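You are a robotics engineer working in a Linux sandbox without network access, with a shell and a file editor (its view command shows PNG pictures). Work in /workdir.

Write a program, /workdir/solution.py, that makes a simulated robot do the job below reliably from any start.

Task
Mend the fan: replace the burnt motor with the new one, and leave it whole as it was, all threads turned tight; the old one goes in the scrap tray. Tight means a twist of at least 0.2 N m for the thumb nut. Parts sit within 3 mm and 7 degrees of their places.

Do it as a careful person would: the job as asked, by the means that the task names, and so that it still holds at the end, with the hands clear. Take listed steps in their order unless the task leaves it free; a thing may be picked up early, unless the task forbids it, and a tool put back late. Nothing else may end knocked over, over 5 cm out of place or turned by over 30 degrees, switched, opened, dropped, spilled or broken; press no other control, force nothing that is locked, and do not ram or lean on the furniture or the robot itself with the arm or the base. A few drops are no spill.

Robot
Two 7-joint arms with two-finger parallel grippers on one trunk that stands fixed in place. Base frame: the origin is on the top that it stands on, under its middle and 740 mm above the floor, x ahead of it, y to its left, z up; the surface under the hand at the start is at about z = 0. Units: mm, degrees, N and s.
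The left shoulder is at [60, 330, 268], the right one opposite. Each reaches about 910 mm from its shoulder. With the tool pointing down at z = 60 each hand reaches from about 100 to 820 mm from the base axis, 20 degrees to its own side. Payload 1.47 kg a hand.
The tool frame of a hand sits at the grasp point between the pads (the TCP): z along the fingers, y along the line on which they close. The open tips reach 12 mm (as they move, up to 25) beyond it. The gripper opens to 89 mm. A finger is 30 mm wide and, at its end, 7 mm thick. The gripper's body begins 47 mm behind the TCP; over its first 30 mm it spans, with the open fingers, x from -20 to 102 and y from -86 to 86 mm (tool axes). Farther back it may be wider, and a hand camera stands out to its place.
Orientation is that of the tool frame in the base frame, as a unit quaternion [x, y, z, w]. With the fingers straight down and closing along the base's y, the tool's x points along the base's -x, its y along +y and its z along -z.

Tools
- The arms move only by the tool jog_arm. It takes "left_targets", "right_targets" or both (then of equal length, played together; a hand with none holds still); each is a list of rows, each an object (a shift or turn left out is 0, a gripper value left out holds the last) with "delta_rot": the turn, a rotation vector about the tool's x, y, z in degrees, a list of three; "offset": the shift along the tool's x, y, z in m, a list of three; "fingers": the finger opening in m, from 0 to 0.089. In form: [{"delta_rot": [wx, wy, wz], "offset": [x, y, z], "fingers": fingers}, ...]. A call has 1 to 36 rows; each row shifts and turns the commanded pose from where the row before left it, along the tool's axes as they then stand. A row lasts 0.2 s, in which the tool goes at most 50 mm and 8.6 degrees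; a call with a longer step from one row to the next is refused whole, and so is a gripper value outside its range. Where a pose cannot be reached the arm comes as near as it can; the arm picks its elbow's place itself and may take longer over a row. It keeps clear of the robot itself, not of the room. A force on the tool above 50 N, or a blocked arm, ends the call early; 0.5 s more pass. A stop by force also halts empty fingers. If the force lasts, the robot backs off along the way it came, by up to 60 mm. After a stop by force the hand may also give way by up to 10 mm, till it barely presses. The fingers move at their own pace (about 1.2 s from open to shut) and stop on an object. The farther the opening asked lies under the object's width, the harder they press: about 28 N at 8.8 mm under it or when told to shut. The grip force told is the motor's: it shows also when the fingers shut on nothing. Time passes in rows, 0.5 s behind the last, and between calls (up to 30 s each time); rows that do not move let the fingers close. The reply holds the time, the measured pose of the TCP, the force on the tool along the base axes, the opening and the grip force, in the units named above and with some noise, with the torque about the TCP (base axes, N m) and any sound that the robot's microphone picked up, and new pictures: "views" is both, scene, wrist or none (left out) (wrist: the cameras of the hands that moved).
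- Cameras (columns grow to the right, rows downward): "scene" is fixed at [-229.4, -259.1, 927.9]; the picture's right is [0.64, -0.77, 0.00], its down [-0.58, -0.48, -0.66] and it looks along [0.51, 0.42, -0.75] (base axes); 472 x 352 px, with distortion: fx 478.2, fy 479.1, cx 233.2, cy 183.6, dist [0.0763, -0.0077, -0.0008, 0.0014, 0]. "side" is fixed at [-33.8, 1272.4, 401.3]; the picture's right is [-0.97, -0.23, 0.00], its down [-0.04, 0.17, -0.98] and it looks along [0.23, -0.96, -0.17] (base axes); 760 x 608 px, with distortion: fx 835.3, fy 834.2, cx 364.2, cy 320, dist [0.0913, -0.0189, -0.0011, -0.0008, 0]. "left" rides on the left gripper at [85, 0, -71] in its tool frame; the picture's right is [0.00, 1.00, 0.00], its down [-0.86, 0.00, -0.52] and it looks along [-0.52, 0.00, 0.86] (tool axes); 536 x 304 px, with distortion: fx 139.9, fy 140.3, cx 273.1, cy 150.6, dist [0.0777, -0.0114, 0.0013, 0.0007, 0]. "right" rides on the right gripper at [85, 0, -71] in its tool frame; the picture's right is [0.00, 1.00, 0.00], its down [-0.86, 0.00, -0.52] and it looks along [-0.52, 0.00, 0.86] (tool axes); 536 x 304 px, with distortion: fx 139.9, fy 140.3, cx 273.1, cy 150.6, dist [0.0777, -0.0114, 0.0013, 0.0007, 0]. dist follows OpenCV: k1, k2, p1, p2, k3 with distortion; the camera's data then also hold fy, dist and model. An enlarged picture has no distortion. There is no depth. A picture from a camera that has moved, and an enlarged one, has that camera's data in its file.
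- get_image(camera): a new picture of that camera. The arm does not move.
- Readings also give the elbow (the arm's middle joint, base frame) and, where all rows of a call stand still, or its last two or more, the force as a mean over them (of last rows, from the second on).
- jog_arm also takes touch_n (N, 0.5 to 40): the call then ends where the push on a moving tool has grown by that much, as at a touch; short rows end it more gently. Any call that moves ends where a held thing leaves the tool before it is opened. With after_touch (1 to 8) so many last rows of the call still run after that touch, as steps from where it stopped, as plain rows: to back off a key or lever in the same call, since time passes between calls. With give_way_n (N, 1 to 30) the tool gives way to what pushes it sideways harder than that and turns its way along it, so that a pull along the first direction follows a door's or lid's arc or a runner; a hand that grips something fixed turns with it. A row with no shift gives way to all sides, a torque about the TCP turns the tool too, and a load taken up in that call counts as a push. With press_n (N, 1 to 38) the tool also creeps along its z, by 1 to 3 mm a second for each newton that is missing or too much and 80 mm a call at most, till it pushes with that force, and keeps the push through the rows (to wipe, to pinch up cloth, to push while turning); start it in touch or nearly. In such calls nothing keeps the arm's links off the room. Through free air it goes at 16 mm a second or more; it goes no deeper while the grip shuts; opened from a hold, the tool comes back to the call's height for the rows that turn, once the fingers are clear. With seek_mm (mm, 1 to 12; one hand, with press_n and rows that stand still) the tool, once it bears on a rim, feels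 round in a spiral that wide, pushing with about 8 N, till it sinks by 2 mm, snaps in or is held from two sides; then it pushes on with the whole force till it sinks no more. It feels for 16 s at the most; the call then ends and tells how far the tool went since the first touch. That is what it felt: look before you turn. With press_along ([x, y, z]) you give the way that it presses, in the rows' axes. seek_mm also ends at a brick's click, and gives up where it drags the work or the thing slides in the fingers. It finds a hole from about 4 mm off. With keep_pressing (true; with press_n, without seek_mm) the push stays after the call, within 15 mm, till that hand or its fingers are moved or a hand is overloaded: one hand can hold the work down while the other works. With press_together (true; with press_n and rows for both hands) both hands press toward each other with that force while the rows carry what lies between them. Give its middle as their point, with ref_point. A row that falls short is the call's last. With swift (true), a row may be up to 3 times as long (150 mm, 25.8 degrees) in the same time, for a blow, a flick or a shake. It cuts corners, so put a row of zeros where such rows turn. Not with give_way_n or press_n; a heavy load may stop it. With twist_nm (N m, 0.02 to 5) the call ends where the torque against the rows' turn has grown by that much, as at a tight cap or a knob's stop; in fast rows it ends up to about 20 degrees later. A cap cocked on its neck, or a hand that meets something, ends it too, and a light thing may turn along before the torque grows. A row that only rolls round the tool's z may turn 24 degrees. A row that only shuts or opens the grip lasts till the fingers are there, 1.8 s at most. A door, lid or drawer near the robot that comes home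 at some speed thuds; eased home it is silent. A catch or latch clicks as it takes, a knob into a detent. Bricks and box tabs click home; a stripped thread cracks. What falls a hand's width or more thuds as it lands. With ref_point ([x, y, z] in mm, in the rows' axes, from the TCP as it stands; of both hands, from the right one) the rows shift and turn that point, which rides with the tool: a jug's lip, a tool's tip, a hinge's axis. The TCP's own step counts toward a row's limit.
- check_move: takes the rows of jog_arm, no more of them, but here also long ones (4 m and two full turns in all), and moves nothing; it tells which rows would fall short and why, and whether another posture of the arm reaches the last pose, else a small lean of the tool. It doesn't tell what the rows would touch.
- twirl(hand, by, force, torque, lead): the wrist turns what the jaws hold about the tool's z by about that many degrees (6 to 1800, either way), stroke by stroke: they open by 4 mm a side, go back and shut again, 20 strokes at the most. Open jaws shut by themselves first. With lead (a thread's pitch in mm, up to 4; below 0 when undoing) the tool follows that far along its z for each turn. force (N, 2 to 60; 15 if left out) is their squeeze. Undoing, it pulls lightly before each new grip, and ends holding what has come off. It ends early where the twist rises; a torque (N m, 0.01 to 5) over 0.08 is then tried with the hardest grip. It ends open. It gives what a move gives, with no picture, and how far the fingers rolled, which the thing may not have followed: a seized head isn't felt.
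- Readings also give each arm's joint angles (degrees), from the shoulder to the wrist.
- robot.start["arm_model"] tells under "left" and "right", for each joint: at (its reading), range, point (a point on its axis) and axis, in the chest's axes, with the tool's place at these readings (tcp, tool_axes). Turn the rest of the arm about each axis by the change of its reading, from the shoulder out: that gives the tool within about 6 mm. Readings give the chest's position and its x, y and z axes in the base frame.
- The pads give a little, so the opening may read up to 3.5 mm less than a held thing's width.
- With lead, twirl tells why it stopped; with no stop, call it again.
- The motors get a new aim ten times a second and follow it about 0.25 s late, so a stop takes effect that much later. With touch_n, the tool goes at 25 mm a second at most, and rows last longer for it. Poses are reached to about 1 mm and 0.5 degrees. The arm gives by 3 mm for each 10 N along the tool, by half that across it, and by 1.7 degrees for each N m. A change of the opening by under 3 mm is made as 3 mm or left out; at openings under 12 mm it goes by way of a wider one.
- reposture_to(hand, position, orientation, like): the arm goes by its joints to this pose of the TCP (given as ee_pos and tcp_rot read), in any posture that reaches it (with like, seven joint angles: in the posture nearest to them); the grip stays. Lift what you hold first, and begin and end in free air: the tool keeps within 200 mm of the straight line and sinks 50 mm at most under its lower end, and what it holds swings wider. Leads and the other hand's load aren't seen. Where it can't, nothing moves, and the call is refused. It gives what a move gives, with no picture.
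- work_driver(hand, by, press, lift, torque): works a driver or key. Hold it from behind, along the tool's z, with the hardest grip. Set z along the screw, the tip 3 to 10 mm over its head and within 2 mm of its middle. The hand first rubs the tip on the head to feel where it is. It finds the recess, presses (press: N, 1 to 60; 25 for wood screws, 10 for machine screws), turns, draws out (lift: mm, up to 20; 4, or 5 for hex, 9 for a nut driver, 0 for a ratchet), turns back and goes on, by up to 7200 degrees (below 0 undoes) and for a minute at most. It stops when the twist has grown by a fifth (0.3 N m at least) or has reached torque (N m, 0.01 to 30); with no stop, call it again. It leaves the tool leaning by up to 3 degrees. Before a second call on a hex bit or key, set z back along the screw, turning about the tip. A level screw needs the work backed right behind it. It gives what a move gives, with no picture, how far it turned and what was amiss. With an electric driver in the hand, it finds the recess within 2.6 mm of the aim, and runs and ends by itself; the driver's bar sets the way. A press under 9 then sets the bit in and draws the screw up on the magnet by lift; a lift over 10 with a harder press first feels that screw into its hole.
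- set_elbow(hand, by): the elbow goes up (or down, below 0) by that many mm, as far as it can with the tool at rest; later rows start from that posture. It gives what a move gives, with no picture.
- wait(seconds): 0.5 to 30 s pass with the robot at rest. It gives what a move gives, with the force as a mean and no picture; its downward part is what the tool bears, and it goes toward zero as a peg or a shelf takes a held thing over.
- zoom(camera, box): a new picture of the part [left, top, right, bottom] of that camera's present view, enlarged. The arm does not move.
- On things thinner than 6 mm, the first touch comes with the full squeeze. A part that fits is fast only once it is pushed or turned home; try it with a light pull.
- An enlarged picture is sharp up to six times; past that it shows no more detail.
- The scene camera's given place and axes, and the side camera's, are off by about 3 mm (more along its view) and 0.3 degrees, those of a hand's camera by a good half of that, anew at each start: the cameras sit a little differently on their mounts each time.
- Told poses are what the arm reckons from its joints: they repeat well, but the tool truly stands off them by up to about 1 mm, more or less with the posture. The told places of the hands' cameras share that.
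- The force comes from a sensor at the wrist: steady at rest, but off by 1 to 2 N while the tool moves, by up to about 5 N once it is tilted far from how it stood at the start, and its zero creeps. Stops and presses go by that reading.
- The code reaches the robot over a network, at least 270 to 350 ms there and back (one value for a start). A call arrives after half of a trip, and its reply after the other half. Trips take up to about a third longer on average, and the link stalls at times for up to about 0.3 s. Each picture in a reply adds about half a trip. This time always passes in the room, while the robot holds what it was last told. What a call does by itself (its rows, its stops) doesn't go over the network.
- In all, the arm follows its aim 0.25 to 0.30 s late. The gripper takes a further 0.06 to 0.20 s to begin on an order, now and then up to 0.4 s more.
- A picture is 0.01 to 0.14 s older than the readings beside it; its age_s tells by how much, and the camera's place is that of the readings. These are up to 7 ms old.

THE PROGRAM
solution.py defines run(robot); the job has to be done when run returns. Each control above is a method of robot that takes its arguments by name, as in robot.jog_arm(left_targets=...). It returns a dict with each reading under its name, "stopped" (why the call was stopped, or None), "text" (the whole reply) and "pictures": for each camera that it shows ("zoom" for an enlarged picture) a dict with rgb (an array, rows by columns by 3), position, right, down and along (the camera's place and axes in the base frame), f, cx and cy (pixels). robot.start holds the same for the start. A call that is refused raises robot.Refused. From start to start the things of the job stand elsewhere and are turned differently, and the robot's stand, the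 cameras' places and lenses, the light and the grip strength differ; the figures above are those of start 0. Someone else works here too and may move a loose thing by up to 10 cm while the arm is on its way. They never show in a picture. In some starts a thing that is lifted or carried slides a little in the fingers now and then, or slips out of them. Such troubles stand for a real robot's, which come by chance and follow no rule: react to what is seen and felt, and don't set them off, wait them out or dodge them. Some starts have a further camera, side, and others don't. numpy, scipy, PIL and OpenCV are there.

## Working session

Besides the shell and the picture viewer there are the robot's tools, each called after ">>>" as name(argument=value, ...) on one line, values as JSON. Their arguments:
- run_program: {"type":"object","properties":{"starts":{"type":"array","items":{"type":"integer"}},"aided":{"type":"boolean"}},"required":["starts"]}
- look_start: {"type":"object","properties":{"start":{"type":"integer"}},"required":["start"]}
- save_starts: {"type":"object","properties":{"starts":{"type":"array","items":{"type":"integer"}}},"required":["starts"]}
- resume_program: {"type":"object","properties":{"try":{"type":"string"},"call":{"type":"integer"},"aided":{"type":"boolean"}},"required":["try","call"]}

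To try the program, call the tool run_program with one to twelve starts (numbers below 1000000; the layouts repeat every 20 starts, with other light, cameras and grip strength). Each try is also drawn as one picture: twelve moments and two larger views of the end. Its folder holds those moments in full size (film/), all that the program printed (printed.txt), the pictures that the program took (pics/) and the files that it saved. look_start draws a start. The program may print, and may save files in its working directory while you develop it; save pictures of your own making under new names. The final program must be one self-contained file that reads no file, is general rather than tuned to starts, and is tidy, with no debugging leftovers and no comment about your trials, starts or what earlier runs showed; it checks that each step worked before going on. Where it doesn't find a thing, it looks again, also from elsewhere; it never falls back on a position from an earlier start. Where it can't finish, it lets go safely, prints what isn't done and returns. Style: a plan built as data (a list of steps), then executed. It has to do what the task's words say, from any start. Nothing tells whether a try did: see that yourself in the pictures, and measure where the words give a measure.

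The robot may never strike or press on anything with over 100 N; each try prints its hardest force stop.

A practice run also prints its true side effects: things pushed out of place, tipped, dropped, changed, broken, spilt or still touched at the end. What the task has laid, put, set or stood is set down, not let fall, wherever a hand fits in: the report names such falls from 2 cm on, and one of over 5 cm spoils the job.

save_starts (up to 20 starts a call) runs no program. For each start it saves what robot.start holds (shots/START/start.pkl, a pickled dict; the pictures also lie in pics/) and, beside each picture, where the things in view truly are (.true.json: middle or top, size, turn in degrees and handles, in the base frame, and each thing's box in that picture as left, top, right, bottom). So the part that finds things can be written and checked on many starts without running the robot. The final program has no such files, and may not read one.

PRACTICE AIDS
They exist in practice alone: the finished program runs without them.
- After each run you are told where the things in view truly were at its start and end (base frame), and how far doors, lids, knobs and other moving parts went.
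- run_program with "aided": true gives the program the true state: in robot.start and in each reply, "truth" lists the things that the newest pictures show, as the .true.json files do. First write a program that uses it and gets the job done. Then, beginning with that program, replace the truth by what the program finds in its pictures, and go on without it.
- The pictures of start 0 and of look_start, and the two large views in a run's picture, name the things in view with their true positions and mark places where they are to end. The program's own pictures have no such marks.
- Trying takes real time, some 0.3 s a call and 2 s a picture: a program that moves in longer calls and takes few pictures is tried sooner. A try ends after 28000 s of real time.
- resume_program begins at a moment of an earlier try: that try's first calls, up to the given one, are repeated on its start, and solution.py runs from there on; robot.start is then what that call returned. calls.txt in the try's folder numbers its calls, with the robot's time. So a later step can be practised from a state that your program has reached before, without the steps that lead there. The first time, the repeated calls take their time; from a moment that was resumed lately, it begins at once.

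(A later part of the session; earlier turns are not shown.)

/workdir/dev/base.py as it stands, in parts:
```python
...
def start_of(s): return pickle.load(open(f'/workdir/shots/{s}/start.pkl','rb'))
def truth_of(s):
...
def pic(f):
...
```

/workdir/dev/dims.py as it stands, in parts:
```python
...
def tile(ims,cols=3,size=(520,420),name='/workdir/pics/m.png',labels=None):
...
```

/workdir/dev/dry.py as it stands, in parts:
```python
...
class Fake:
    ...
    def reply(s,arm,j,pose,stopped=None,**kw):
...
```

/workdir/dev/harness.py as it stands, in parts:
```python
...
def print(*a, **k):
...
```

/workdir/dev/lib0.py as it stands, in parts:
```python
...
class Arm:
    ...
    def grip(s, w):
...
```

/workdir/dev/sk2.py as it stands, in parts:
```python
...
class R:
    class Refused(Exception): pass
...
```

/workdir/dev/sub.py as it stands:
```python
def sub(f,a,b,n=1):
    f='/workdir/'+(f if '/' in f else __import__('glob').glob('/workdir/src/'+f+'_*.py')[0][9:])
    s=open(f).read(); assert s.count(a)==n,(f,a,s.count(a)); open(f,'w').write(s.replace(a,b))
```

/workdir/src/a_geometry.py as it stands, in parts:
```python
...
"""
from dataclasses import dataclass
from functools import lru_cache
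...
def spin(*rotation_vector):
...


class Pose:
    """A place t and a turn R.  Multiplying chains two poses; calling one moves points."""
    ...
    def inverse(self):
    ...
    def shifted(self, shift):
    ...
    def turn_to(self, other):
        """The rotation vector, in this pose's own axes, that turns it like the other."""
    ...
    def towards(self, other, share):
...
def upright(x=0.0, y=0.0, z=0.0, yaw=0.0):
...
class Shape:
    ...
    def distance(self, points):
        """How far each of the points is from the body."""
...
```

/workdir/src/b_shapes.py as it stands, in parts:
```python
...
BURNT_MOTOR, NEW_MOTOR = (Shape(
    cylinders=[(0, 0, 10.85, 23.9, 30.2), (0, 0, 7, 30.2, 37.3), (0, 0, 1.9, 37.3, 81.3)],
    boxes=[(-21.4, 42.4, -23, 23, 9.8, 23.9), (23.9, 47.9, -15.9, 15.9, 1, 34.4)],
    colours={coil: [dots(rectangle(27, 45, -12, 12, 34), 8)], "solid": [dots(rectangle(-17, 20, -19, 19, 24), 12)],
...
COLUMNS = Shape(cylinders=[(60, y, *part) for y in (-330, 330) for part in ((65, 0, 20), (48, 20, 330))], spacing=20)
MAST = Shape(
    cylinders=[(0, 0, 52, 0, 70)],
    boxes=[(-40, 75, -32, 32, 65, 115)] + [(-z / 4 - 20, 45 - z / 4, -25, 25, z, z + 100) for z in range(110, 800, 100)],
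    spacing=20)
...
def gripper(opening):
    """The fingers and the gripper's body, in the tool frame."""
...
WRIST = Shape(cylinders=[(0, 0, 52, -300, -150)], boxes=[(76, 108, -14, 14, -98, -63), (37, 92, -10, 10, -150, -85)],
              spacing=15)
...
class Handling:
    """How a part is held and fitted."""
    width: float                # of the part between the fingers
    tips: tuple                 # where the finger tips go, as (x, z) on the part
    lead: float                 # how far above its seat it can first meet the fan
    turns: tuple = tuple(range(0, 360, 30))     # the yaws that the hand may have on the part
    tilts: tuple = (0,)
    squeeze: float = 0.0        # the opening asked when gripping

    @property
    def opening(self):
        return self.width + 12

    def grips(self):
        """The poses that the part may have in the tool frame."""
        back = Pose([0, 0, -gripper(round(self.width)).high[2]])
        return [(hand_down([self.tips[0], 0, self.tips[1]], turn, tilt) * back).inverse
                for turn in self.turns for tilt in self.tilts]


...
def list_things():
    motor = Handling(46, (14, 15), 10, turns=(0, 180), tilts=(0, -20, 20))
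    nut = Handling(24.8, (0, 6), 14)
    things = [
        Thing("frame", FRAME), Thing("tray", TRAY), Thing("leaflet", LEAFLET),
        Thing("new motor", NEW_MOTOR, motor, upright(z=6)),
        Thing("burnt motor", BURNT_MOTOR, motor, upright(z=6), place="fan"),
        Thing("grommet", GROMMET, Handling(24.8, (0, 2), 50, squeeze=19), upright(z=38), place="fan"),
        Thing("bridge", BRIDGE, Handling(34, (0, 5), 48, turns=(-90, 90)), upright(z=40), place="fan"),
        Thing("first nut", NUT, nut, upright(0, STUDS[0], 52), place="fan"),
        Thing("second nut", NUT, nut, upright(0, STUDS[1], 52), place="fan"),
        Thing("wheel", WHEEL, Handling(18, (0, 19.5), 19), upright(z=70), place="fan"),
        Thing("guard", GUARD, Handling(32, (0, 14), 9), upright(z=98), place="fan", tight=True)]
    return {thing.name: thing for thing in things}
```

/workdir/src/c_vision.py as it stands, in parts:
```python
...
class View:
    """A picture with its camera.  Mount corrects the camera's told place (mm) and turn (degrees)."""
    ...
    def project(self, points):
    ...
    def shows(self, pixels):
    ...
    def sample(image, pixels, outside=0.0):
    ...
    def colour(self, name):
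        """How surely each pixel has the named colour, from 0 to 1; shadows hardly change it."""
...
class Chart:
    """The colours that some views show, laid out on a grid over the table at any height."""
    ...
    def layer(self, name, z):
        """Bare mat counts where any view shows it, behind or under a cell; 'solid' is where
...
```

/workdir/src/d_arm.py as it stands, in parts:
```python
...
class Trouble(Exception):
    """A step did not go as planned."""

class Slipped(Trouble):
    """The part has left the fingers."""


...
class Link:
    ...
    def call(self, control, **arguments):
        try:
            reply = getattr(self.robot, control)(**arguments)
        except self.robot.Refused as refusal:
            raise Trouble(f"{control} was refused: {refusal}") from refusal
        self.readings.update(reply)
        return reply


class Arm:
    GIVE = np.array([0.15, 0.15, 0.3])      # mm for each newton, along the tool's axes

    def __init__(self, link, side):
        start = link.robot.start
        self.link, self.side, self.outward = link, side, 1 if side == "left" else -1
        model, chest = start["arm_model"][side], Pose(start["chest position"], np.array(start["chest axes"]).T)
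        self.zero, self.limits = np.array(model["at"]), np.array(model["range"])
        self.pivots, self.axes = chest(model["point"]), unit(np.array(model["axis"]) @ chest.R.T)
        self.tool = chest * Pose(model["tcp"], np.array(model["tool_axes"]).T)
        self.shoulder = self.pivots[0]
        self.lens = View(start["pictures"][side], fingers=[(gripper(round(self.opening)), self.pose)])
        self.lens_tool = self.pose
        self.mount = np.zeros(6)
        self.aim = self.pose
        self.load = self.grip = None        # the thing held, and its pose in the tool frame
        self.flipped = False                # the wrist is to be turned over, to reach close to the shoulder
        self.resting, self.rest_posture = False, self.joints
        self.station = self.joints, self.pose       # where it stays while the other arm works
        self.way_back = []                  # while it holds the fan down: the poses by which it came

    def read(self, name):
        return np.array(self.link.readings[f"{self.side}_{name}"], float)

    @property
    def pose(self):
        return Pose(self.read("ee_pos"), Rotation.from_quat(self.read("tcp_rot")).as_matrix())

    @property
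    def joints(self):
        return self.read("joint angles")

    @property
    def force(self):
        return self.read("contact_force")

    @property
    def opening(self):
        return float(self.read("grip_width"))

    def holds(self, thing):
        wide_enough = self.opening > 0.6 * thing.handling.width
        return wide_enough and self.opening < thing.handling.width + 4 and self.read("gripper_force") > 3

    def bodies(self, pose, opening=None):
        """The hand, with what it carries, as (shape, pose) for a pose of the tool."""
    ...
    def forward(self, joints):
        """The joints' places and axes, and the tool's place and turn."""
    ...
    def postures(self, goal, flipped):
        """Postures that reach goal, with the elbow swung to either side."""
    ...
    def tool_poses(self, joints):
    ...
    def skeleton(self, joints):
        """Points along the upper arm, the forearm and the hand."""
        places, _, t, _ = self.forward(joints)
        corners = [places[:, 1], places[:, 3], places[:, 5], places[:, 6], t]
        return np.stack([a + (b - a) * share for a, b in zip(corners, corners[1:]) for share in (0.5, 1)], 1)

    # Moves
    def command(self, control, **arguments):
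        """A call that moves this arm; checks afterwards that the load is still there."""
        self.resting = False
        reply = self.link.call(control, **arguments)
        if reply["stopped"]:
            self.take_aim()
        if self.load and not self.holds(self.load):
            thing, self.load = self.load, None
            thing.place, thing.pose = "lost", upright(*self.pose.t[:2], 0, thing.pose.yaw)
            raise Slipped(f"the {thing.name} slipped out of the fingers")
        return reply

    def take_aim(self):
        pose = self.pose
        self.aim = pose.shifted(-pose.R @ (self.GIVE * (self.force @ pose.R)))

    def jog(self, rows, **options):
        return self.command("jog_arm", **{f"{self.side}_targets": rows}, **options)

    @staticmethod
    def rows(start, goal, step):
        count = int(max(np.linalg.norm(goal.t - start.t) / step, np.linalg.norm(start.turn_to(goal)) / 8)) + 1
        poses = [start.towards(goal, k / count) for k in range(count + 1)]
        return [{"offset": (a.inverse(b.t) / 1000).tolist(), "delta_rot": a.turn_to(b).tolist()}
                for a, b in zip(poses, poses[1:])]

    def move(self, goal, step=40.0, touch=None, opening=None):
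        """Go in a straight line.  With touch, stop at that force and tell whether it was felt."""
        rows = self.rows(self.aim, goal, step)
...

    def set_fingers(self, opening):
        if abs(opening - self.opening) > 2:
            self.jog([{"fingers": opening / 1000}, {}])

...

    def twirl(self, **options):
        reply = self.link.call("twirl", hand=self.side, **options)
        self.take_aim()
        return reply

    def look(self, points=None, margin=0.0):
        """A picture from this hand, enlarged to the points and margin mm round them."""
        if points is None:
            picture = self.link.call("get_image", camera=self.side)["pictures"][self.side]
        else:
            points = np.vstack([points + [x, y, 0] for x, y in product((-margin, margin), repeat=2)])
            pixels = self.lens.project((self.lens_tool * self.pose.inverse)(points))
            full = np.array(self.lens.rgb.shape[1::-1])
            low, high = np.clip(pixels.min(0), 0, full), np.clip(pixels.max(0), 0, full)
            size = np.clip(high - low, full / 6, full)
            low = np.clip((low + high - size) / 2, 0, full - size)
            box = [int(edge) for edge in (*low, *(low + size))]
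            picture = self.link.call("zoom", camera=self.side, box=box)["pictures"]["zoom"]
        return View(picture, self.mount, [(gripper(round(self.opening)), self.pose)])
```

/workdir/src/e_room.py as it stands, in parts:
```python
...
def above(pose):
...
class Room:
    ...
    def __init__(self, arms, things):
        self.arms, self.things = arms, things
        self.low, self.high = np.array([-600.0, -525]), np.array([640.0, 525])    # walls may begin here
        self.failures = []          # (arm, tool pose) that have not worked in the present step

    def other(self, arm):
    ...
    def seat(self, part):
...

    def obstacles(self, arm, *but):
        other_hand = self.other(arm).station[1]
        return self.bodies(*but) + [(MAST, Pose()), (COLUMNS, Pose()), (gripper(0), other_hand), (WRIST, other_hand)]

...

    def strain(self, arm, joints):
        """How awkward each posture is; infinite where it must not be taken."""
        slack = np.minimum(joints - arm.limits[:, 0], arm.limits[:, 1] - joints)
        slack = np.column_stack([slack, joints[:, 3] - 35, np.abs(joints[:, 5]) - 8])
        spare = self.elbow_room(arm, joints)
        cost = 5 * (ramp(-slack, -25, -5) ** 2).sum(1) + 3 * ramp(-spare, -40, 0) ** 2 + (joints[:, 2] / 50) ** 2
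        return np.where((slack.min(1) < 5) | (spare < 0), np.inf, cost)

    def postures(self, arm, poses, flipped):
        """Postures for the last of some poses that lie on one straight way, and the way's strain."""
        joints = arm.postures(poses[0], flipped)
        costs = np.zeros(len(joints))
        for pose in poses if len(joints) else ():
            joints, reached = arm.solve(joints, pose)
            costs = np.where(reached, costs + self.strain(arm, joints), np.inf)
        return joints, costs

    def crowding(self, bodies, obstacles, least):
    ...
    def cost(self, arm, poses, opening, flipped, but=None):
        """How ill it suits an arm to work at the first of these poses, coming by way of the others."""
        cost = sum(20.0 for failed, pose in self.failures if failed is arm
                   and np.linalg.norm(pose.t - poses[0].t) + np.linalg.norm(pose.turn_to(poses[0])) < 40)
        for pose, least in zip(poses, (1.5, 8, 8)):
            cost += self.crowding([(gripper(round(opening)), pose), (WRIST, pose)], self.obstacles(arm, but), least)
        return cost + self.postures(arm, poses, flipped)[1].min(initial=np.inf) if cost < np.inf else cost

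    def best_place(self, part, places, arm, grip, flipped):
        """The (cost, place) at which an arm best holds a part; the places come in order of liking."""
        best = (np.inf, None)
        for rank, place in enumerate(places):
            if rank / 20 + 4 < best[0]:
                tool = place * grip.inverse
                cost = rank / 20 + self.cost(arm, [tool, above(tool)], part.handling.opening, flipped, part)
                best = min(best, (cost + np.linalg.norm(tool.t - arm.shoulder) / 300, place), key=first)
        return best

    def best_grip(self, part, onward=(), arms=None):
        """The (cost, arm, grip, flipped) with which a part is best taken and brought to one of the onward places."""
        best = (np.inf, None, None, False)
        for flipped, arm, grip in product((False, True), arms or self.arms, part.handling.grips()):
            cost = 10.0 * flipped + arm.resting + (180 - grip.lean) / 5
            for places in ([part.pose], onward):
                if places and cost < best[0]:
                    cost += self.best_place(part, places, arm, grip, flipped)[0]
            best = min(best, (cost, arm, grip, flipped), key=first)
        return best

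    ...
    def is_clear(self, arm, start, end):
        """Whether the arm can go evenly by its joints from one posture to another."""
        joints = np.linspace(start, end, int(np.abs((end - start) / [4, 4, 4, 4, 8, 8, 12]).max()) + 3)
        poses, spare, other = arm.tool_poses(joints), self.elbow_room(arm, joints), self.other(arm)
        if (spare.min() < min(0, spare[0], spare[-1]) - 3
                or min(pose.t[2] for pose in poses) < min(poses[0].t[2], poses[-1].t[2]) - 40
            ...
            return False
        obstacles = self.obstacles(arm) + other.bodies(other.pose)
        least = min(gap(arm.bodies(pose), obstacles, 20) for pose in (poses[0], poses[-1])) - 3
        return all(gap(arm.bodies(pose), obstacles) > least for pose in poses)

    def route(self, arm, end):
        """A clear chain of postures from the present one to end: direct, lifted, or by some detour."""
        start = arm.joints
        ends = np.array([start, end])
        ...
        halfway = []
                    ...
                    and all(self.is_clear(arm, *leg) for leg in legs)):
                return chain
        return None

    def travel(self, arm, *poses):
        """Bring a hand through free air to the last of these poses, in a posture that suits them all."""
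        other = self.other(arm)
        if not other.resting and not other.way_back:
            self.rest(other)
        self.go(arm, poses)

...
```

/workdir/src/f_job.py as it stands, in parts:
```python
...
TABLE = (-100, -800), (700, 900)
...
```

```bash
cd /workdir && cp -r src /workdir/dev/src_021 && cat > /tmp/ed1.py <<'E'
exec(open('dev/sub.py').read())
# ---- shapes
sub('b','''    cylinders=[(0, 0, 10.85, 23.9, 30.2), (0, 0, 7, 30.2, 37.3), (0, 0, 1.9, 37.3, 81.3)],
    boxes=[(-21.4, 42.4, -23, 23, 9.8, 23.9), (23.9, 47.9, -15.9, 15.9, 1, 34.4)],''','''    cylinders=[(0, 0, 10.7, 24.8, 30.9), (0, 0, 7, 30.9, 38.4), (0, 0, 1.96, 38.4, 81.2)],
    boxes=[(-21.5, 42, -23, 23, 8.8, 24.8), (23.9, 48.5, -15.7, 15.7, 1, 35.1)],''')
sub('b','''    squeeze: float = 0.0        # the opening asked when gripping
''','''    sweep: float = 0.0          # how far the hand rolls to either side, to work its thread
    soft: bool = False          # it loses its shape in the grip
''')
sub('b','nut = Handling(24.8, (0, 6), 14)','nut = Handling(24.8, (0, 6), 14, sweep=88)')
sub('b','50, squeeze=19)','50, soft=True)')
# ---- arm
sub('d','''class Slipped(Trouble):''','''class Refused(Trouble):
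    """The robot would not make a move."""


class Slipped(Trouble):''')
sub('d','raise Trouble(f"{control} was refused: {refusal}") from refusal','raise Refused(str(refusal)) from refusal')
sub('d','''along the tool's axes

    def __init__''','''along the tool's axes
    RADII = np.array([56] * 14 + [25])      # of the balls of the skeleton
    HAND = np.arange(15) > 10               # which of those make up the hand

    def __init__''')
sub('d','''        self.resting, self.rest_posture = False, self.joints
        self.station = self.joints, self.pose       # where it stays while the other arm works
''','''        self.station = None                 # the joints and the pose in which it waits, while it does
''')
sub('d','''    @property
    def opening(self):
        return float(self.read("grip_width"))

    def holds(self, thing):
        wide_enough = self.opening > 0.6 * thing.handling.width
        return wide_enough and self.opening < thing.handling.width + 4 and self.read("gripper_force") > 3
''','''    @property
    def twist(self):
        """The torque in N m with which the hand turns a thing clockwise, seen from above."""
        return self.read("ft_torque")[2]

    @property
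    def opening(self):
        return float(self.read("grip_width"))

    def holds(self, thing):
        width = thing.handling.width
        return 0.3 * width < self.opening < width + 4 and self.read("gripper_force") > 3
''')
sub('d','''        """Points along the upper arm, the forearm and the hand."""
        places, _, t, _ = self.forward(joints)
        corners = [places[:, 1], places[:, 3], places[:, 5], places[:, 6], t]
        return np.stack([a + (b - a) * share for a, b in zip(corners, corners[1:]) for share in (0.5, 1)], 1)
''','''        """The middles of balls that cover the arm, from the shoulder out to the hand's camera."""
        places, axes, t, R = self.forward(joints)
        shoulder, elbow, wrist = places[:, 1], places[:, 3], places[:, 5]
        upper, back, out = places[:, 2] - shoulder, self.outward * axes[:, 4], self.outward * axes
        return np.stack([shoulder + share * upper - bulge * out[:, 1] for share, bulge in ((0, 0), (0, 78), (0.3, 60), (0.6, 10))]
                        + [elbow, elbow + 70 * out[:, 3], wrist + 255 * back + 35 * out[:, 3], wrist + 170 * back]
                        + [wrist + 85 * back + 25 * out[:, 5], wrist + 45 * out[:, 5], wrist]
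                        + [t + R @ point for point in ([0, 0, -260], [0, 0, -170], [0, 0, -80], [92, 0, -80])], 1)
''')
sub('d','''        self.resting = False
        reply''','''        self.station = None
        reply''')
s=open('src/d_arm.py').read()
a=s.index('    @staticmethod\n    def rows'); b=s.index('    def set_fingers')
s=s[:a]+'''    def rows(self, goal, step, turn=8.0):
        """The rows that lead to goal.  They are rounded as the robot takes them, so each one
        makes up for what the ones before it left out."""
        count = int(max(np.linalg.norm(goal.t - self.aim.t) / step, np.linalg.norm(self.aim.turn_to(goal)) / turn)) + 1
        rows, at = [], self.aim
        for k in range(count):
            ahead = self.aim.towards(goal, (k + 1) / count)
            shift, roll = at.inverse(ahead.t).round(1), at.turn_to(ahead).round(1)
            rows.append({"offset": (shift / 1000).round(4).tolist(), "delta_rot": roll.tolist()})
            at = at * Pose(shift, spin(*roll))
        return rows, at

    def move(self, goal, step=40.0, turn=8.0, touch=None, twist=None):
        """Go in a straight line.  With touch or twist, stop at that force or torque, and tell
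        whether it was felt."""
        rows, self.aim = self.rows(goal, step, turn)
        limit = {"touch_n": touch} if touch else {"twist_nm": twist} if twist else {}
        for first in range(0, len(rows), 36):
            stopped = self.jog(rows[first:first + 36], **limit)["stopped"]
            if stopped and limit and "asked" in stopped:
                return True
            if stopped:
                raise Trouble(f"the {self.side} arm was stopped: {stopped}")
        return False

    def settle(self, goal):
        """Go to a pose in free air and correct what is left."""
        self.move(goal)
        for _ in range(2):
            if np.linalg.norm(self.pose.t - goal.t) < 1.3 and np.linalg.norm(self.pose.turn_to(goal)) < 0.8:
                return
            self.aim = self.pose
            self.move(goal)
        if np.linalg.norm(self.pose.t - goal.t) > 3:
            raise Trouble(f"the {self.side} hand did not get to its place")

    def can_move(self, goal):
        rows = self.rows(goal, 30)[0][:36]
        return "fall short" not in self.link.call("check_move", **{f"{self.side}_targets": rows})["text"]

    def swing(self, goal, joints):
        """Go to a pose by the joints."""
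        self.aim, start = goal, self.aim
        try:
            stopped = self.command("reposture_to", hand=self.side, position=goal.t.tolist(), like=joints.tolist(),
                                   orientation=Rotation.from_matrix(goal.R).as_quat().tolist())["stopped"]
        except Refused:
            self.aim = start
            raise
        if stopped:
            raise Trouble(f"the {self.side} arm was stopped: {stopped}")

'''+s[b:]
a=s.index('    def twirl'); b=s.index('    def look')
s=s[:a]+'''    def seek(self):
        """Press the load down lightly and feel round for the place where it sinks in."""
        self.jog([{}, {}], press_n=8, seek_mm=4, press_along=(-self.pose.R[2]).tolist())
        self.take_aim()

'''+s[b:]
open('src/d_arm.py','w').write(s)
E
python /tmp/ed1.py; grep -h "stopped" runs/026_start18/printed.txt | head -2; grep -h -o "the commanded[^|]*" -r runs/0[01]*/printed.txt | sort | uniq -c | sort -rn | head -5; grep -h -i -o "[^|]\{0,60\}twist[^|]\{0,100\}" -r runs/0*/printed.txt | sort | uniq -c | sort -rn | head
```

```text
down [178.5 -43.5  88.6] F [-0.2 -0.3 -0.6] Tz 0.0 w 23.6 j7 152.0 stopped in row 7 (left hand): the force on the tool changed by as much as was asked; the c []
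     14 the commanded pose now lies on the row's line, as far along as the tool got
     14 the commanded pose now l
      5 the commanded pose now li
      4 the commanded pose is now the measured one
      1 the commanded pose is now t
      1 roll-lead .5 once twist [ 0.29 -0.26 -2.5 ] [   0.24   -0.07 -119.99] [0.5, 1.1, 1.3, 2.1]
      1 0.0 j=[ 36   3  37 141  -3  36 -12] el=[  88 -271  558] the twist at the wrist rose to the torque asked for
      1  stopped: the twist at the wrist rose to the torque asked for
```

```bash
cd /workdir && grep -h -o "stopped in row[^|\[]*" -r runs/0*/printed.txt | sed -e 's/row [0-9]*/row N/' -e 's/(left/(X/; s/(right/(X/' | cut -c1-260 | sort | uniq -c | sort -rn | head -20; grep -h -o "stopped[^|]*" -r runs/021*/log.txt | sed -e 's/row [0-9]*/row N/' -e 's/(left/(X/; s/(right/(X/' | cut -c1-200 | sort | uniq -c | sort -rn | head -20; head -5 runs/026_start18/calls.txt
```

```text
     14 stopped in row N (X hand): the force on the tool changed by as much as was asked; the commanded pose now lies on the row's line, as far along as the tool got
     14 stopped in row N (X hand): the force on the tool changed by as much as was asked; the commanded pose now l
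      5 stopped in row N (X hand): the force on the tool changed by as much as was asked; the commanded pose now li
      3 stopped in row N (X hand): the arm was blocked; the commanded pose is now the measured one
      1 stopped in row N (X hand): the force on the tool passed its limit at 68 N (the readings are from after the
      1 stopped in row N (X hand): the force on the tool passed its limit at 66 N (the readings are from after the 
      1 stopped in row N (X hand): the force on the tool passed its limit at 61 N (the readings are from after the
      1 stopped in row N (X hand): the force on the tool changed by as much as was asked; the c 
      1 stopped in row N (X hand): the arm was blocked (forearm on something outside); the commanded pose is now t
      1 stopped in row N (X hand): the arm was blocked (forearm on something outside); the commanded pose is now 
      1 stopped in row N (X hand)', 'truth', 'pictures', 'arm_model'])
    129 stopped in row N (X hand): TOUCH 
     15 stopped: stopped (X hand): the arm was blocked (forearm on something outside); the commanded pose is now the measured one
     15 stopped (X hand): the arm was blocked (forearm on some
     13 stopped: it has come off its thread and is still held
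      3 stopped: the twist at the wrist rose to the torque asked for
      3 stopped (X hand): the arm was blocked (forearm on something outside) the right forearm leant on something, up to 43 N 
      2 stopped: stopped (X hand): the arm was blocked; the commanded pose is now the measured one
      2 stopped (X hand): the arm was blocked (forearm on something outside) the right forearm leant on something, up to 50 N 
      1 stopped: stopped (X hand): the force on the tool passed its limit at 166 N (the readings are from after the stop); the commanded pose is now the measured one
      1 stopped: it turns too hard, or the strokes slip, at about 0.45 N m
      1 stopped (X hand): the force on the tool passed its limit at 166 N (the readings are from after the stop);
      1 stopped (X hand): the force on the tool passed its limit at 166 N (the readings are from after the stop) the right forearm leant on something, up to 26 N 
      1 stopped (X hand): the arm was blocked; the commanded pose is now the measured one
      1 stopped (X hand): the arm was blocked; the commanded p
      1 stopped (X hand): the arm was blocked the right forearm leant on something, up to 26 N 
      1 stopped (X hand): the arm was blocked the right forearm leant on something, up to 24 N 
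      1 stopped (X hand): the arm was blocked (forearm on something outside) the right forearm leant on something, up to 65 N 
      1 stopped (X hand): the arm was blocked (forearm on something outside) the right forearm leant on something, up to 48 N 
      1 stopped (X hand): the arm was blocked (forearm on something outside) the right forearm leant on something, up to 45 N 
      1 stopped (X hand): the arm was blocked (forearm on something outside) the right forearm leant on something, up to 40 N 
1 1.0 s jog_arm
2 2.2 s jog_arm
3 6.2 s reposture_to
4 10.2 s reposture_to
5 10.5 s get_image
```

```bash
cd /workdir && cat > /tmp/ed2.py <<'E'
exec(open('dev/sub.py').read())
sub('d','''        rows, self.aim = self.rows(goal, step, turn)
        limit = {"touch_n": touch} if touch else {"twist_nm": twist} if twist else {}
        for first in range(0, len(rows), 36):
            stopped = self.jog(rows[first:first + 36], **limit)["stopped"]
            if stopped and limit and "asked" in stopped:
                return True
            if stopped:
                raise Trouble(f"the {self.side} arm was stopped: {stopped}")
        return False
''','''        start, (rows, self.aim) = self.aim, self.rows(goal, step, turn)
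        limit = {"touch_n": touch} if touch else {"twist_nm": twist} if twist else {}
        for first in range(0, len(rows), 36):
            stopped = self.jog(rows[first:first + 36], **limit)["stopped"]
            if stopped and (not limit or "blocked" in stopped or "its limit" in stopped):
                raise Trouble(f"the {self.side} arm was stopped: {stopped}")
            if stopped:
                whole, done = (np.r_[pose.t - start.t, start.turn_to(pose)] for pose in (goal, self.pose))
                self.aim = start.towards(goal, done @ whole / (whole @ whole))
                return True
        return False
''')
sub('d','''        if reply["stopped"]:
            self.take_aim()
''','''        if reply["stopped"]:
            self.aim = self.pose
''')
s=open('src/d_arm.py').read()
a=s.index('    def take_aim'); b=s.index('    def jog(')
s=s[:a]+s[b:]
s=s.replace('''press_along=(-self.pose.R[2]).tolist())
        self.take_aim()
''','''press_along=(-self.pose.R[2]).tolist())
        self.aim = self.pose.shifted(-self.pose.R @ (self.GIVE * (self.force @ self.pose.R)))
''')
open('src/d_arm.py','w').write(s)

s=open('src/e_room.py').read()
s=s.replace('np.array([-600.0, -525]), np.array([640.0, 525])    # walls may begin here','np.array([-600.0, -500]), np.array([630.0, 500])    # no wall stands within these')
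a=s.index('    def obstacles'); b=s.index('    def strain')
s=s[:a]+'''    def station(self, arm):
        """The joints and the pose in which an arm waits while the other one works."""
        return arm.station or self.rest_station(arm)

    def rest_station(self, arm):
        """Out of the other arm's way: as far aside as the wall allows, with the shoulder's bulge to the rear."""
        end = self.high[1] if arm.outward > 0 else -self.low[1]
        aside = np.degrees(np.arcsin(np.clip((end - abs(arm.shoulder[1]) - 150) / 470, 0, 0.6)))
        joints = np.array([55, 0, -55 - aside, 90, 0, 90, 50])
        return joints, arm.tool_poses(joints[None])[0]

    def obstacles(self, arm, *but):
        hand = self.station(self.other(arm))[1]
        return self.bodies(*but) + [(MAST, Pose()), (COLUMNS, Pose()), (gripper(0), hand), (WRIST, hand)]

    def elbow_room(self, arm, joints, beside):
        """How many mm each posture has to spare towards the walls, the mast, the arm's own shoulder
        and the other arm, whose joints are beside."""
        balls, radii, hand = arm.skeleton(joints), arm.RADII, arm.HAND
        walls = np.minimum(balls[..., :2] - self.low, self.high - balls[..., :2]).min(2) - radii
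        mast = (MAST.distance(balls) - radii)[:, ~hand]
        own = (np.linalg.norm(balls[:, :, None] - balls[:, None, :4], axis=3).min(2) - radii - radii[0])[:, hand]
        apart = np.linalg.norm(balls[:, :, None] - self.other(arm).skeleton(beside[None])[0], axis=3)
        apart = (apart - radii - radii[:, None])[:, ~np.outer(hand, hand)]
        return np.hstack([walls - 10, mast - 10, own, apart - 18]).min(1)

'''+s[b:]
s=s.replace('spare = self.elbow_room(arm, joints)\n        cost','spare = self.elbow_room(arm, joints, self.station(self.other(arm))[0])\n        cost')
s=s.replace('"""Postures for the last of some poses that lie on one straight way, and the way\'s strain."""','"""Postures for the last of some poses that a hand passes through, and the mean strain on that way."""')
s=s.replace('costs = np.where(reached, costs + self.strain(arm, joints), np.inf)','costs = np.where(reached, costs + 2 * self.strain(arm, joints) / len(poses), np.inf)')
s=s.replace(''', and the mean strain on that way."""''',''', and the strain of that way."""''')
s=s.replace('''        for pose, least in zip(poses, (1.5, 8, 8)):
            cost += self.crowding([(gripper(round(opening)), pose), (WRIST, pose)], self.obstacles(arm, but), least)
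''','''        for pose in poses:
            least = 1.5 if pose.t[2] < poses[0].t[2] + 5 else 8
            cost += self.crowding([(gripper(round(opening)), pose), (WRIST, pose)], self.obstacles(arm, but), least)
''')
s=s.replace('''    def best_place(self''','''    def way(self, part, place, grip):
        """The poses that a hand takes with a part at some place; the last is the one above, where it arrives."""
        tool, sweep = place * grip.inverse, part.handling.sweep
        on_thread = sweep and np.linalg.norm(place.t - self.seat(part).t) < 1
        return [tool, *(tool * upright(yaw=roll) for roll in (sweep, -sweep) if on_thread), above(tool)]

    def best_place(self''')
s=s.replace('''                tool = place * grip.inverse
                cost = rank / 20 + self.cost(arm, [tool, above(tool)], part.handling.opening, flipped, part)
                best = min(best, (cost + np.linalg.norm(tool.t - arm.shoulder) / 300, place), key=first)
''','''                cost = rank / 20 + self.cost(arm, self.way(part, place, grip), part.handling.opening, flipped, part)
                best = min(best, (cost + np.linalg.norm(place.t - arm.shoulder) / 300, place), key=first)
''')
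s=s.replace('cost = 10.0 * flipped + arm.resting +','cost = 10.0 * flipped + bool(arm.station) +')
s=s.replace('''        poses, spare, other = arm.tool_poses(joints), self.elbow_room(arm, joints), self.other(arm)
''','''        other = self.other(arm)
        poses, spare = arm.tool_poses(joints), self.elbow_room(arm, joints, other.joints)
''')
s=s.replace('''        obstacles = self.obstacles(arm) + other.bodies(other.pose)
''','''        obstacles = self.bodies() + [(MAST, Pose()), (COLUMNS, Pose())] + other.bodies(other.pose)
''')
s=s.replace('''    def route(self, arm, end):
        """A clear chain of postures from the present one to end: direct, lifted, or by some detour."""''','''    def routes(self, arm, end):
        """Clear chains of postures from the present one to end: direct, lifted, or by some detour."""''')
a=s.index('                return chain\n')
s=s[:a]+'''                yield np.vstack([np.linspace(a, b, int(np.abs(b - a)[:6].max() / 75) + 2)[1:]
                                 for a, b in zip(chain, chain[1:])])

    def take_posture(self, arm, end, pose):
        """Bring an arm into a posture with this tool pose, and tell whether there was a way."""
        for attempt in range(4):
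            steps = next(islice(self.routes(arm, end), attempt * attempt, None), None)
            if steps is None:
                break
            steps = steps[np.r_[np.abs(np.diff(steps, axis=0)).max(1) > 2, True]]
            with suppress(Refused):
                for goal, joints in zip(arm.tool_poses(steps)[:-1] + [pose], steps):
                    arm.swing(goal, joints)
                return True
        return False

    def go(self, arm, *poses):
        """Bring a hand through free air to the last of these poses, in a posture that suits them all."""
        joints, costs = self.postures(arm, poses, arm.flipped)
        costs = costs + np.abs(joints - arm.joints)[:, :6].sum(1) / 200
        choices = np.argsort(costs)[:min(4, np.isfinite(costs).sum())]
        if not any(self.take_posture(arm, joints[choice], poses[-1]) for choice in choices):
            raise Trouble(f"the {arm.side} arm has no clear way")

    def travel(self, arm, *poses):
        """The same, after putting the other arm out of the way."""
        self.rest(self.other(arm))
        self.go(arm, *poses)

    def rest(self, arm):
        if not arm.station:
            arm.flipped, station = False, self.rest_station(arm)
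            if not self.take_posture(arm, *station):
                raise Trouble(f"the {arm.side} arm has no clear way to its rest")
            arm.station = station
'''
open('src/e_room.py','w').write(s)
sub('a','from dataclasses import','from contextlib import suppress\nfrom dataclasses import')
E
python /tmp/ed2.py; python - <<'E'
exec(open('/workdir/dev/base.py').read())
ims=[]
for s in (0,1,5,9,14,16):
    fs=sorted(glob.glob(f'/workdir/runs/021_start{s}/pics/*.png'))
    fs=[f for f in fs if not os.path.basename(f).startswith('000')][:2]
    vs=[View(pic(f)) for f in fs]
    c=Chart(vs,*TABLE,3); m=(c.layer('mat',0)>0.8).astype(np.uint8)
    mo=cv2.morphologyEx(m,cv2.MORPH_OPEN,np.ones((5,5)))
    n,lab,st,_=cv2.connectedComponentsWithStats(mo); k=1+st[1:,4].argmax(); mat=lab==k
    xs, ys = c.grid[mat.sum(1) > 30, 0, 0], c.grid[0, mat.sum(0) > 30, 1]
    print(s,xs.min(),xs.max(),ys.min(),ys.max())
    ims.append(np.dstack([m*255,mat*np.uint8(255),mo*255])[::-1,::-1].copy())
tile(ims,2,(600,290))
E
```

```text
0 -58 641 -536 763
1 -52 638 -488 808
5 -52 641 -491 805
9 -58 638 -581 727
14 -49 641 -785 508
16 -49 641 -536 760
```

View /workdir/pics/m.png

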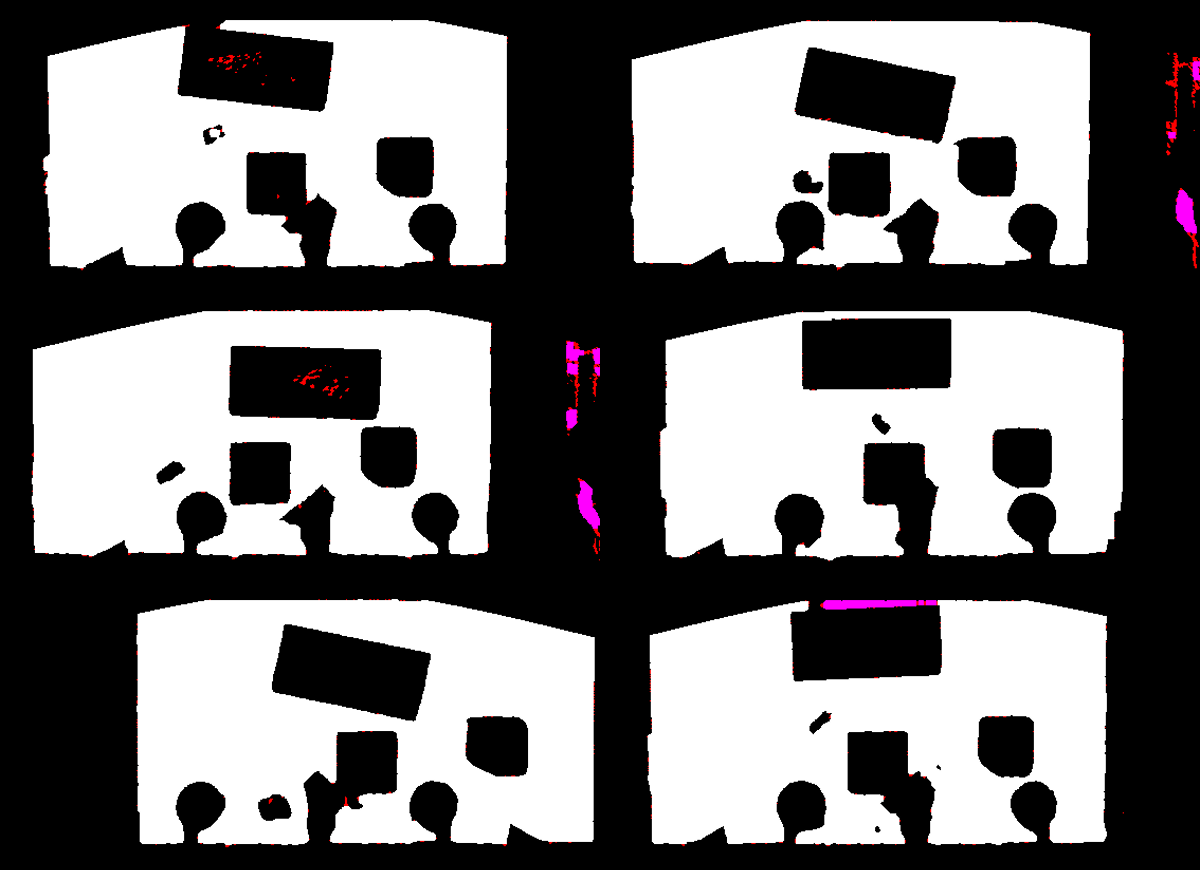

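>>> save_starts(starts=[1000,1001,1002,1003,1004,1005,1006,1007,1008,1009,1010,1011,1012,1013,1014,1015,1016,1017,1018,1019])

```text
shots/1000: start.pkl, pics/000_scene.true.json, pics/000_right.true.json, pics/000_left.true.json, pics/000_side.true.json
shots/1001: start.pkl, pics/000_scene.true.json, pics/000_right.true.json, pics/000_left.true.json, pics/000_side.true.json
shots/1002: start.pkl, pics/000_scene.true.json, pics/000_right.true.json, pics/000_left.true.json, pics/000_side.true.json
shots/1003: start.pkl, pics/000_scene.true.json, pics/000_right.true.json, pics/000_left.true.json, pics/000_side.true.json
shots/1004: start.pkl, pics/000_scene.true.json, pics/000_right.true.json, pics/000_left.true.json, pics/000_side.true.json
shots/1005: start.pkl, pics/000_scene.true.json, pics/000_right.true.json, pics/000_left.true.json, pics/000_side.true.json
shots/1006: start.pkl, pics/000_scene.true.json, pics/000_right.true.json, pics/000_left.true.json, pics/000_side.true.json
shots/1007: start.pkl, pics/000_scene.true.json, pics/000_right.true.json, pics/000_left.true.json, pics/000_side.true.json
shots/1008: start.pkl, pics/000_scene.true.json, pics/000_right.true.json, pics/000_left.true.json, pics/000_side.true.json
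shots/1009: start.pkl, pics/000_scene.true.json, pics/000_right.true.json, pics/000_left.true.json, pics/000_side.true.json
shots/1010: start.pkl, pics/000_scene.true.json, pics/000_right.true.json, pics/000_left.true.json, pics/000_side.true.json
shots/1011: start.pkl, pics/000_scene.true.json, pics/000_right.true.json, pics/000_left.true.json, pics/000_side.true.json
shots/1012: start.pkl, pics/000_scene.true.json, pics/000_right.true.json, pics/000_left.true.json, pics/000_side.true.json
shots/1013: start.pkl, pics/000_scene.true.json, pics/000_right.true.json, pics/000_left.true.json, pics/000_side.true.json
shots/1014: start.pkl, pics/000_scene.true.json, pics/000_right.true.json, pics/000_left.true.json, pics/000_side.true.json
shots/1015: start.pkl, pics/000_scene.true.json, pics/000_right.true.json, pics/000_left.true.json, pics/000_side.true.json
shots/1016: start.pkl, pics/000_scene.true.json, pics/000_right.true.json, pics/000_left.true.json, pics/000_side.true.json
shots/1017: start.pkl, pics/000_scene.true.json, pics/000_right.true.json, pics/000_left.true.json, pics/000_side.true.json
shots/1018: start.pkl, pics/000_scene.true.json, pics/000_right.true.json, pics/000_left.true.json, pics/000_side.true.json
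shots/1019: start.pkl, pics/000_scene.true.json, pics/000_right.true.json, pics/000_left.true.json, pics/000_side.true.json
```

```bash
cd /workdir && python - <<'E'
exec(open('/workdir/dev/base.py').read())
ims=[]
for n in range(20):
    a,b=start_of(n),start_of(1000+n); ta,tb=truth_of(n),truth_of(1000+n)
    d={k:np.abs(np.array(ta[k]['centre'])-tb[k]['centre']).max() for k in ta if k in tb}
    out=[]
    for s in (a,b):
      for side in ('left','right'):
        v=View(s['pictures'][side]); r,g,bb=np.log(cv2.GaussianBlur(v.rgb,(0,0),.8)+8).transpose(2,0,1); G=2*g-r-bb
        m=v.colour('mat')>.8
        pts=np.stack(np.meshgrid(np.arange(100,600,20.),[ta['fan frame']['centre'][1]+d for d in (-720,-760,-800,720,760)],[0]),-1).reshape(-1,3)
        px=v.project(pts); ok=v.shows(px)&(v.camera.inverse(pts)[:,2]>50); w=v.sample(G,px[None])[0][ok]
        out.append(f"{np.median(G[m]):.2f}/{np.median(w) if len(w) else 0:.2f}")
    print(n,'dpos',np.abs(np.array(a['left_ee_pos'])-b['left_ee_pos']).max().round(1),np.abs(np.array(a['right_ee_pos'])-b['right_ee_pos']).max().round(1),max(d.values()),np.array(b['chest position']),out)
    ims.append(np.asarray(b['pictures']['right']['rgb']))
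tile(ims,4,(450,256))
E
```

```text
0 dpos 43.4 43.1 0.0 [  0.   0. 268.] ['0.33/0.01', '0.33/-0.02', '0.29/-0.02', '0.29/-0.08']Traceback (most recent call last):
  File "<stdin>", line 5, in <module>
KeyError: 'centre'
```

View /workdir/pics/m.png

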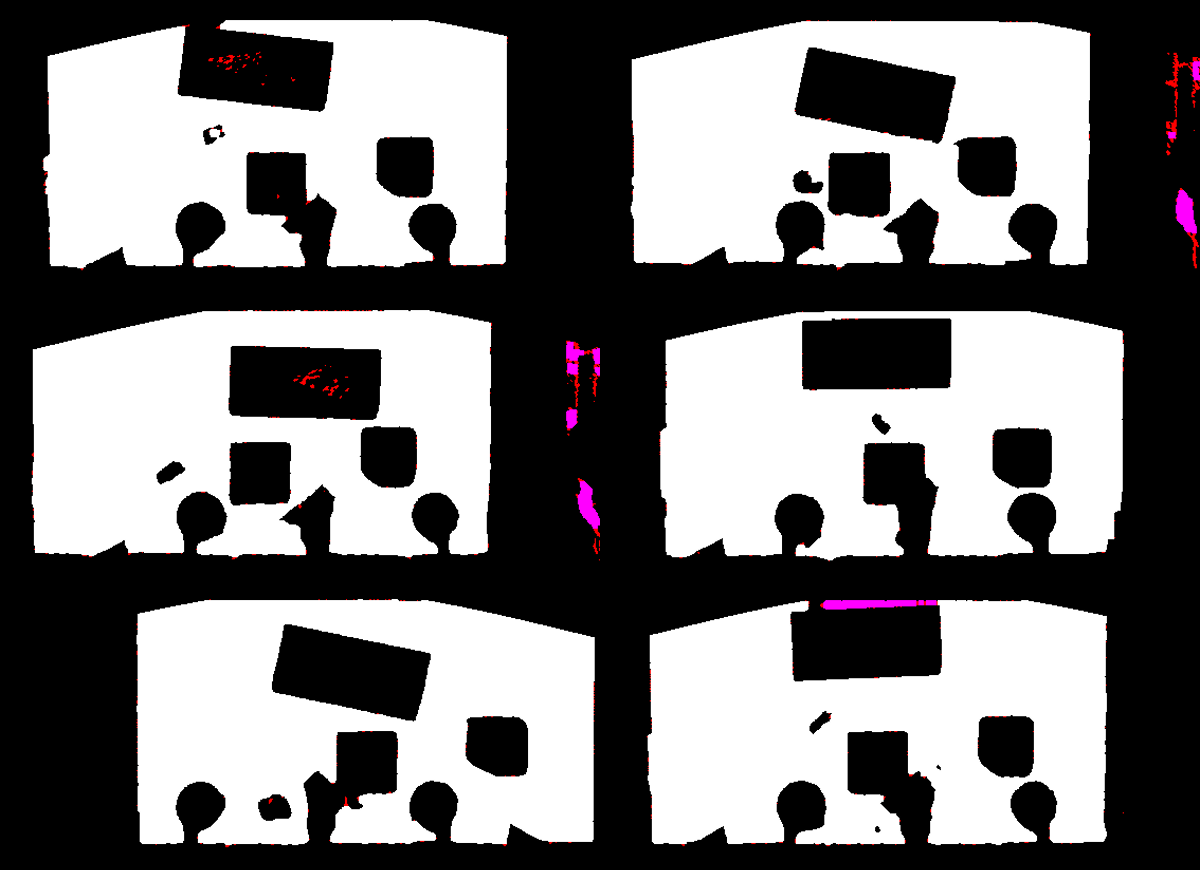

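```bash
cd /workdir && python - <<'E'
exec(open('/workdir/dev/base.py').read())
ims=[]
for n in range(20):
    a,b=start_of(n),start_of(1000+n); ta,tb=truth_of(n),truth_of(1000+n)
    d={k:np.abs(np.array(ta[k]['centre'])-tb[k]['centre']).max() for k in ta if k in tb and 'centre' in ta[k] and 'centre' in tb[k]}
    out=[]; yf=[t for t in (ta,tb) if 'centre' in t.get('fan frame',{})][0]['fan frame']['centre'][1]
    for s in (a,b):
      for side in ('left','right'):
        v=View(s['pictures'][side]); r,g,bb=np.log(cv2.GaussianBlur(v.rgb,(0,0),.8)+8).transpose(2,0,1); G=2*g-r-bb
        m=v.colour('mat')>.8
        pts=np.stack(np.meshgrid(np.arange(100,600,20.),[yf+d for d in (-720,-760,-800,720,760)],[0]),-1).reshape(-1,3)
        px=v.project(pts); ok=v.shows(px)&(v.camera.inverse(pts)[:,2]>50); w=v.sample(G,px[None])[0][ok]
        out.append(f"{np.median(G[m]):.2f}/{np.median(w) if len(w) else 0:.2f}")
    print(n,'start',np.array(b['left_ee_pos']).round(),np.array(b['right_ee_pos']).round(),max(d.values()),np.array(b['chest position']),out)
    ims.append(np.asarray(b['pictures']['right']['rgb']))
tile(ims,4,(450,256))
E
```

```text
0 start [404. 394. 284.] [462.  31. 289.] 0.0 [  0.   0. 268.] ['0.33/0.01', '0.33/-0.02', '0.29/-0.02', '0.29/-0.08']
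1 start [367. 525. 338.] [391.  30. 359.] 1.0 [ -0.  -0. 268.] ['0.34/0.02', '0.33/-0.03', '0.34/0.02', '0.37/-0.00']
2 start [428. 176. 291.] [ 420. -282.  313.] 0.0 [ -0.1  -0.1 267.9] ['0.34/0.02', '0.36/0.03', '0.28/-0.03', '0.27/-0.09']
3 start [462.  25. 312.] [ 370. -368.  352.] 1.0 [ -0.1   0.1 268. ] ['0.31/-0.01', '0.28/-0.07', '0.35/0.03', '0.32/0.00']
4 start [387. 368. 302.] [462.  15. 284.] 0.0 [ -0.2  -0.1 268. ] ['0.33/0.01', '0.33/-0.03', '0.35/0.03', '0.34/-0.03']
5 start [380. 546. 371.] [387.  58. 285.] 0.0 [  0.1  -0.1 268. ] ['0.33/0.01', '0.36/0.01', '0.32/-0.01', '0.34/-0.01']
6 start [385.  71. 341.] [ 368. -281.  374.] 1.0 [ -0.  -0. 268.] ['0.31/-0.01', '0.25/-0.11', '0.36/0.03', '0.36/-0.01']
7 start [406. 295. 352.] [ 446. -124.  289.] 0.0 [  0.1  -0.1 268. ] ['0.32/0.01', '0.32/-0.04', '0.32/-0.01', '0.32/-0.05']
8 start [353. 169. 350.] [ 357. -161.  379.] 1.0 [ -0.1  -0.2 267.9] ['0.29/-0.02', '0.30/-0.05', '0.28/0.01', '0.28/-0.02']
9 start [357. 162. 377.] [ 364. -144.  356.] 0.0 [  0.1   0.2 267.9] ['0.35/0.02', '0.34/-0.03', '0.26/-0.02', '0.28/-0.01']
10 start [306. 244. 382.] [319. -30. 375.] 1.0 [ -0.1  -0.1 268.1] ['0.35/0.03', '0.33/-0.03', '0.28/-0.02', '0.29/-0.06']
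11 start [452. 325. 280.] [385. -71. 361.] 0.0 [  0.2   0.1 268. ] ['0.33/0.00', '0.36/0.00', '0.29/0.01', '0.29/-0.05']
12 start [401. 353. 321.] [461. -42. 272.] 0.0 [ -0.1  -0.  267.9] ['0.33/0.02', '0.31/-0.05', '0.33/0.01', '0.34/-0.01']
13 start [390. 304. 352.] [320. -26. 368.] 1.0 [ -0.1  -0.  268. ] ['0.29/0.00', '0.32/-0.05', '0.35/0.03', '0.34/-0.02']
14 start [388. -56. 318.] [ 380. -440.  341.] 1.0 [ -0.1  -0.1 267.9] ['0.31/-0.01', '0.33/-0.03', '0.36/0.03', '0.31/-0.03']
15 start [394. 243. 301.] [456. -78. 377.] 0.0 [  0.2   0.  267.9] ['0.35/0.02', '0.33/-0.03', '0.33/0.02', '0.31/-0.01']
16 start [354. 298. 343.] [463. -10. 298.] 0.0 [ -0.1   0.1 267.9] ['0.30/-0.00', '0.32/-0.06', '0.28/-0.02', '0.28/-0.08']
17 start [374. 116. 344.] [ 344. -187.  355.] 0.0 [  0.    0.  268.1] ['0.36/0.04', '0.31/-0.04', '0.32/0.01', '0.34/-0.02']
18 start [371. 127. 338.] [ 348. -180.  365.] 0.0 [ -0.    0.1 268. ] ['0.32/0.04', '0.29/-0.06', '0.31/-0.00', '0.29/-0.07']
19 start [462.  27. 289.] [ 315. -234.  371.] 0.0 [ -0.1  -0.1 268. ] ['0.31/0.01', '0.34/-0.02', '0.33/0.02', '0.36/0.01']
```

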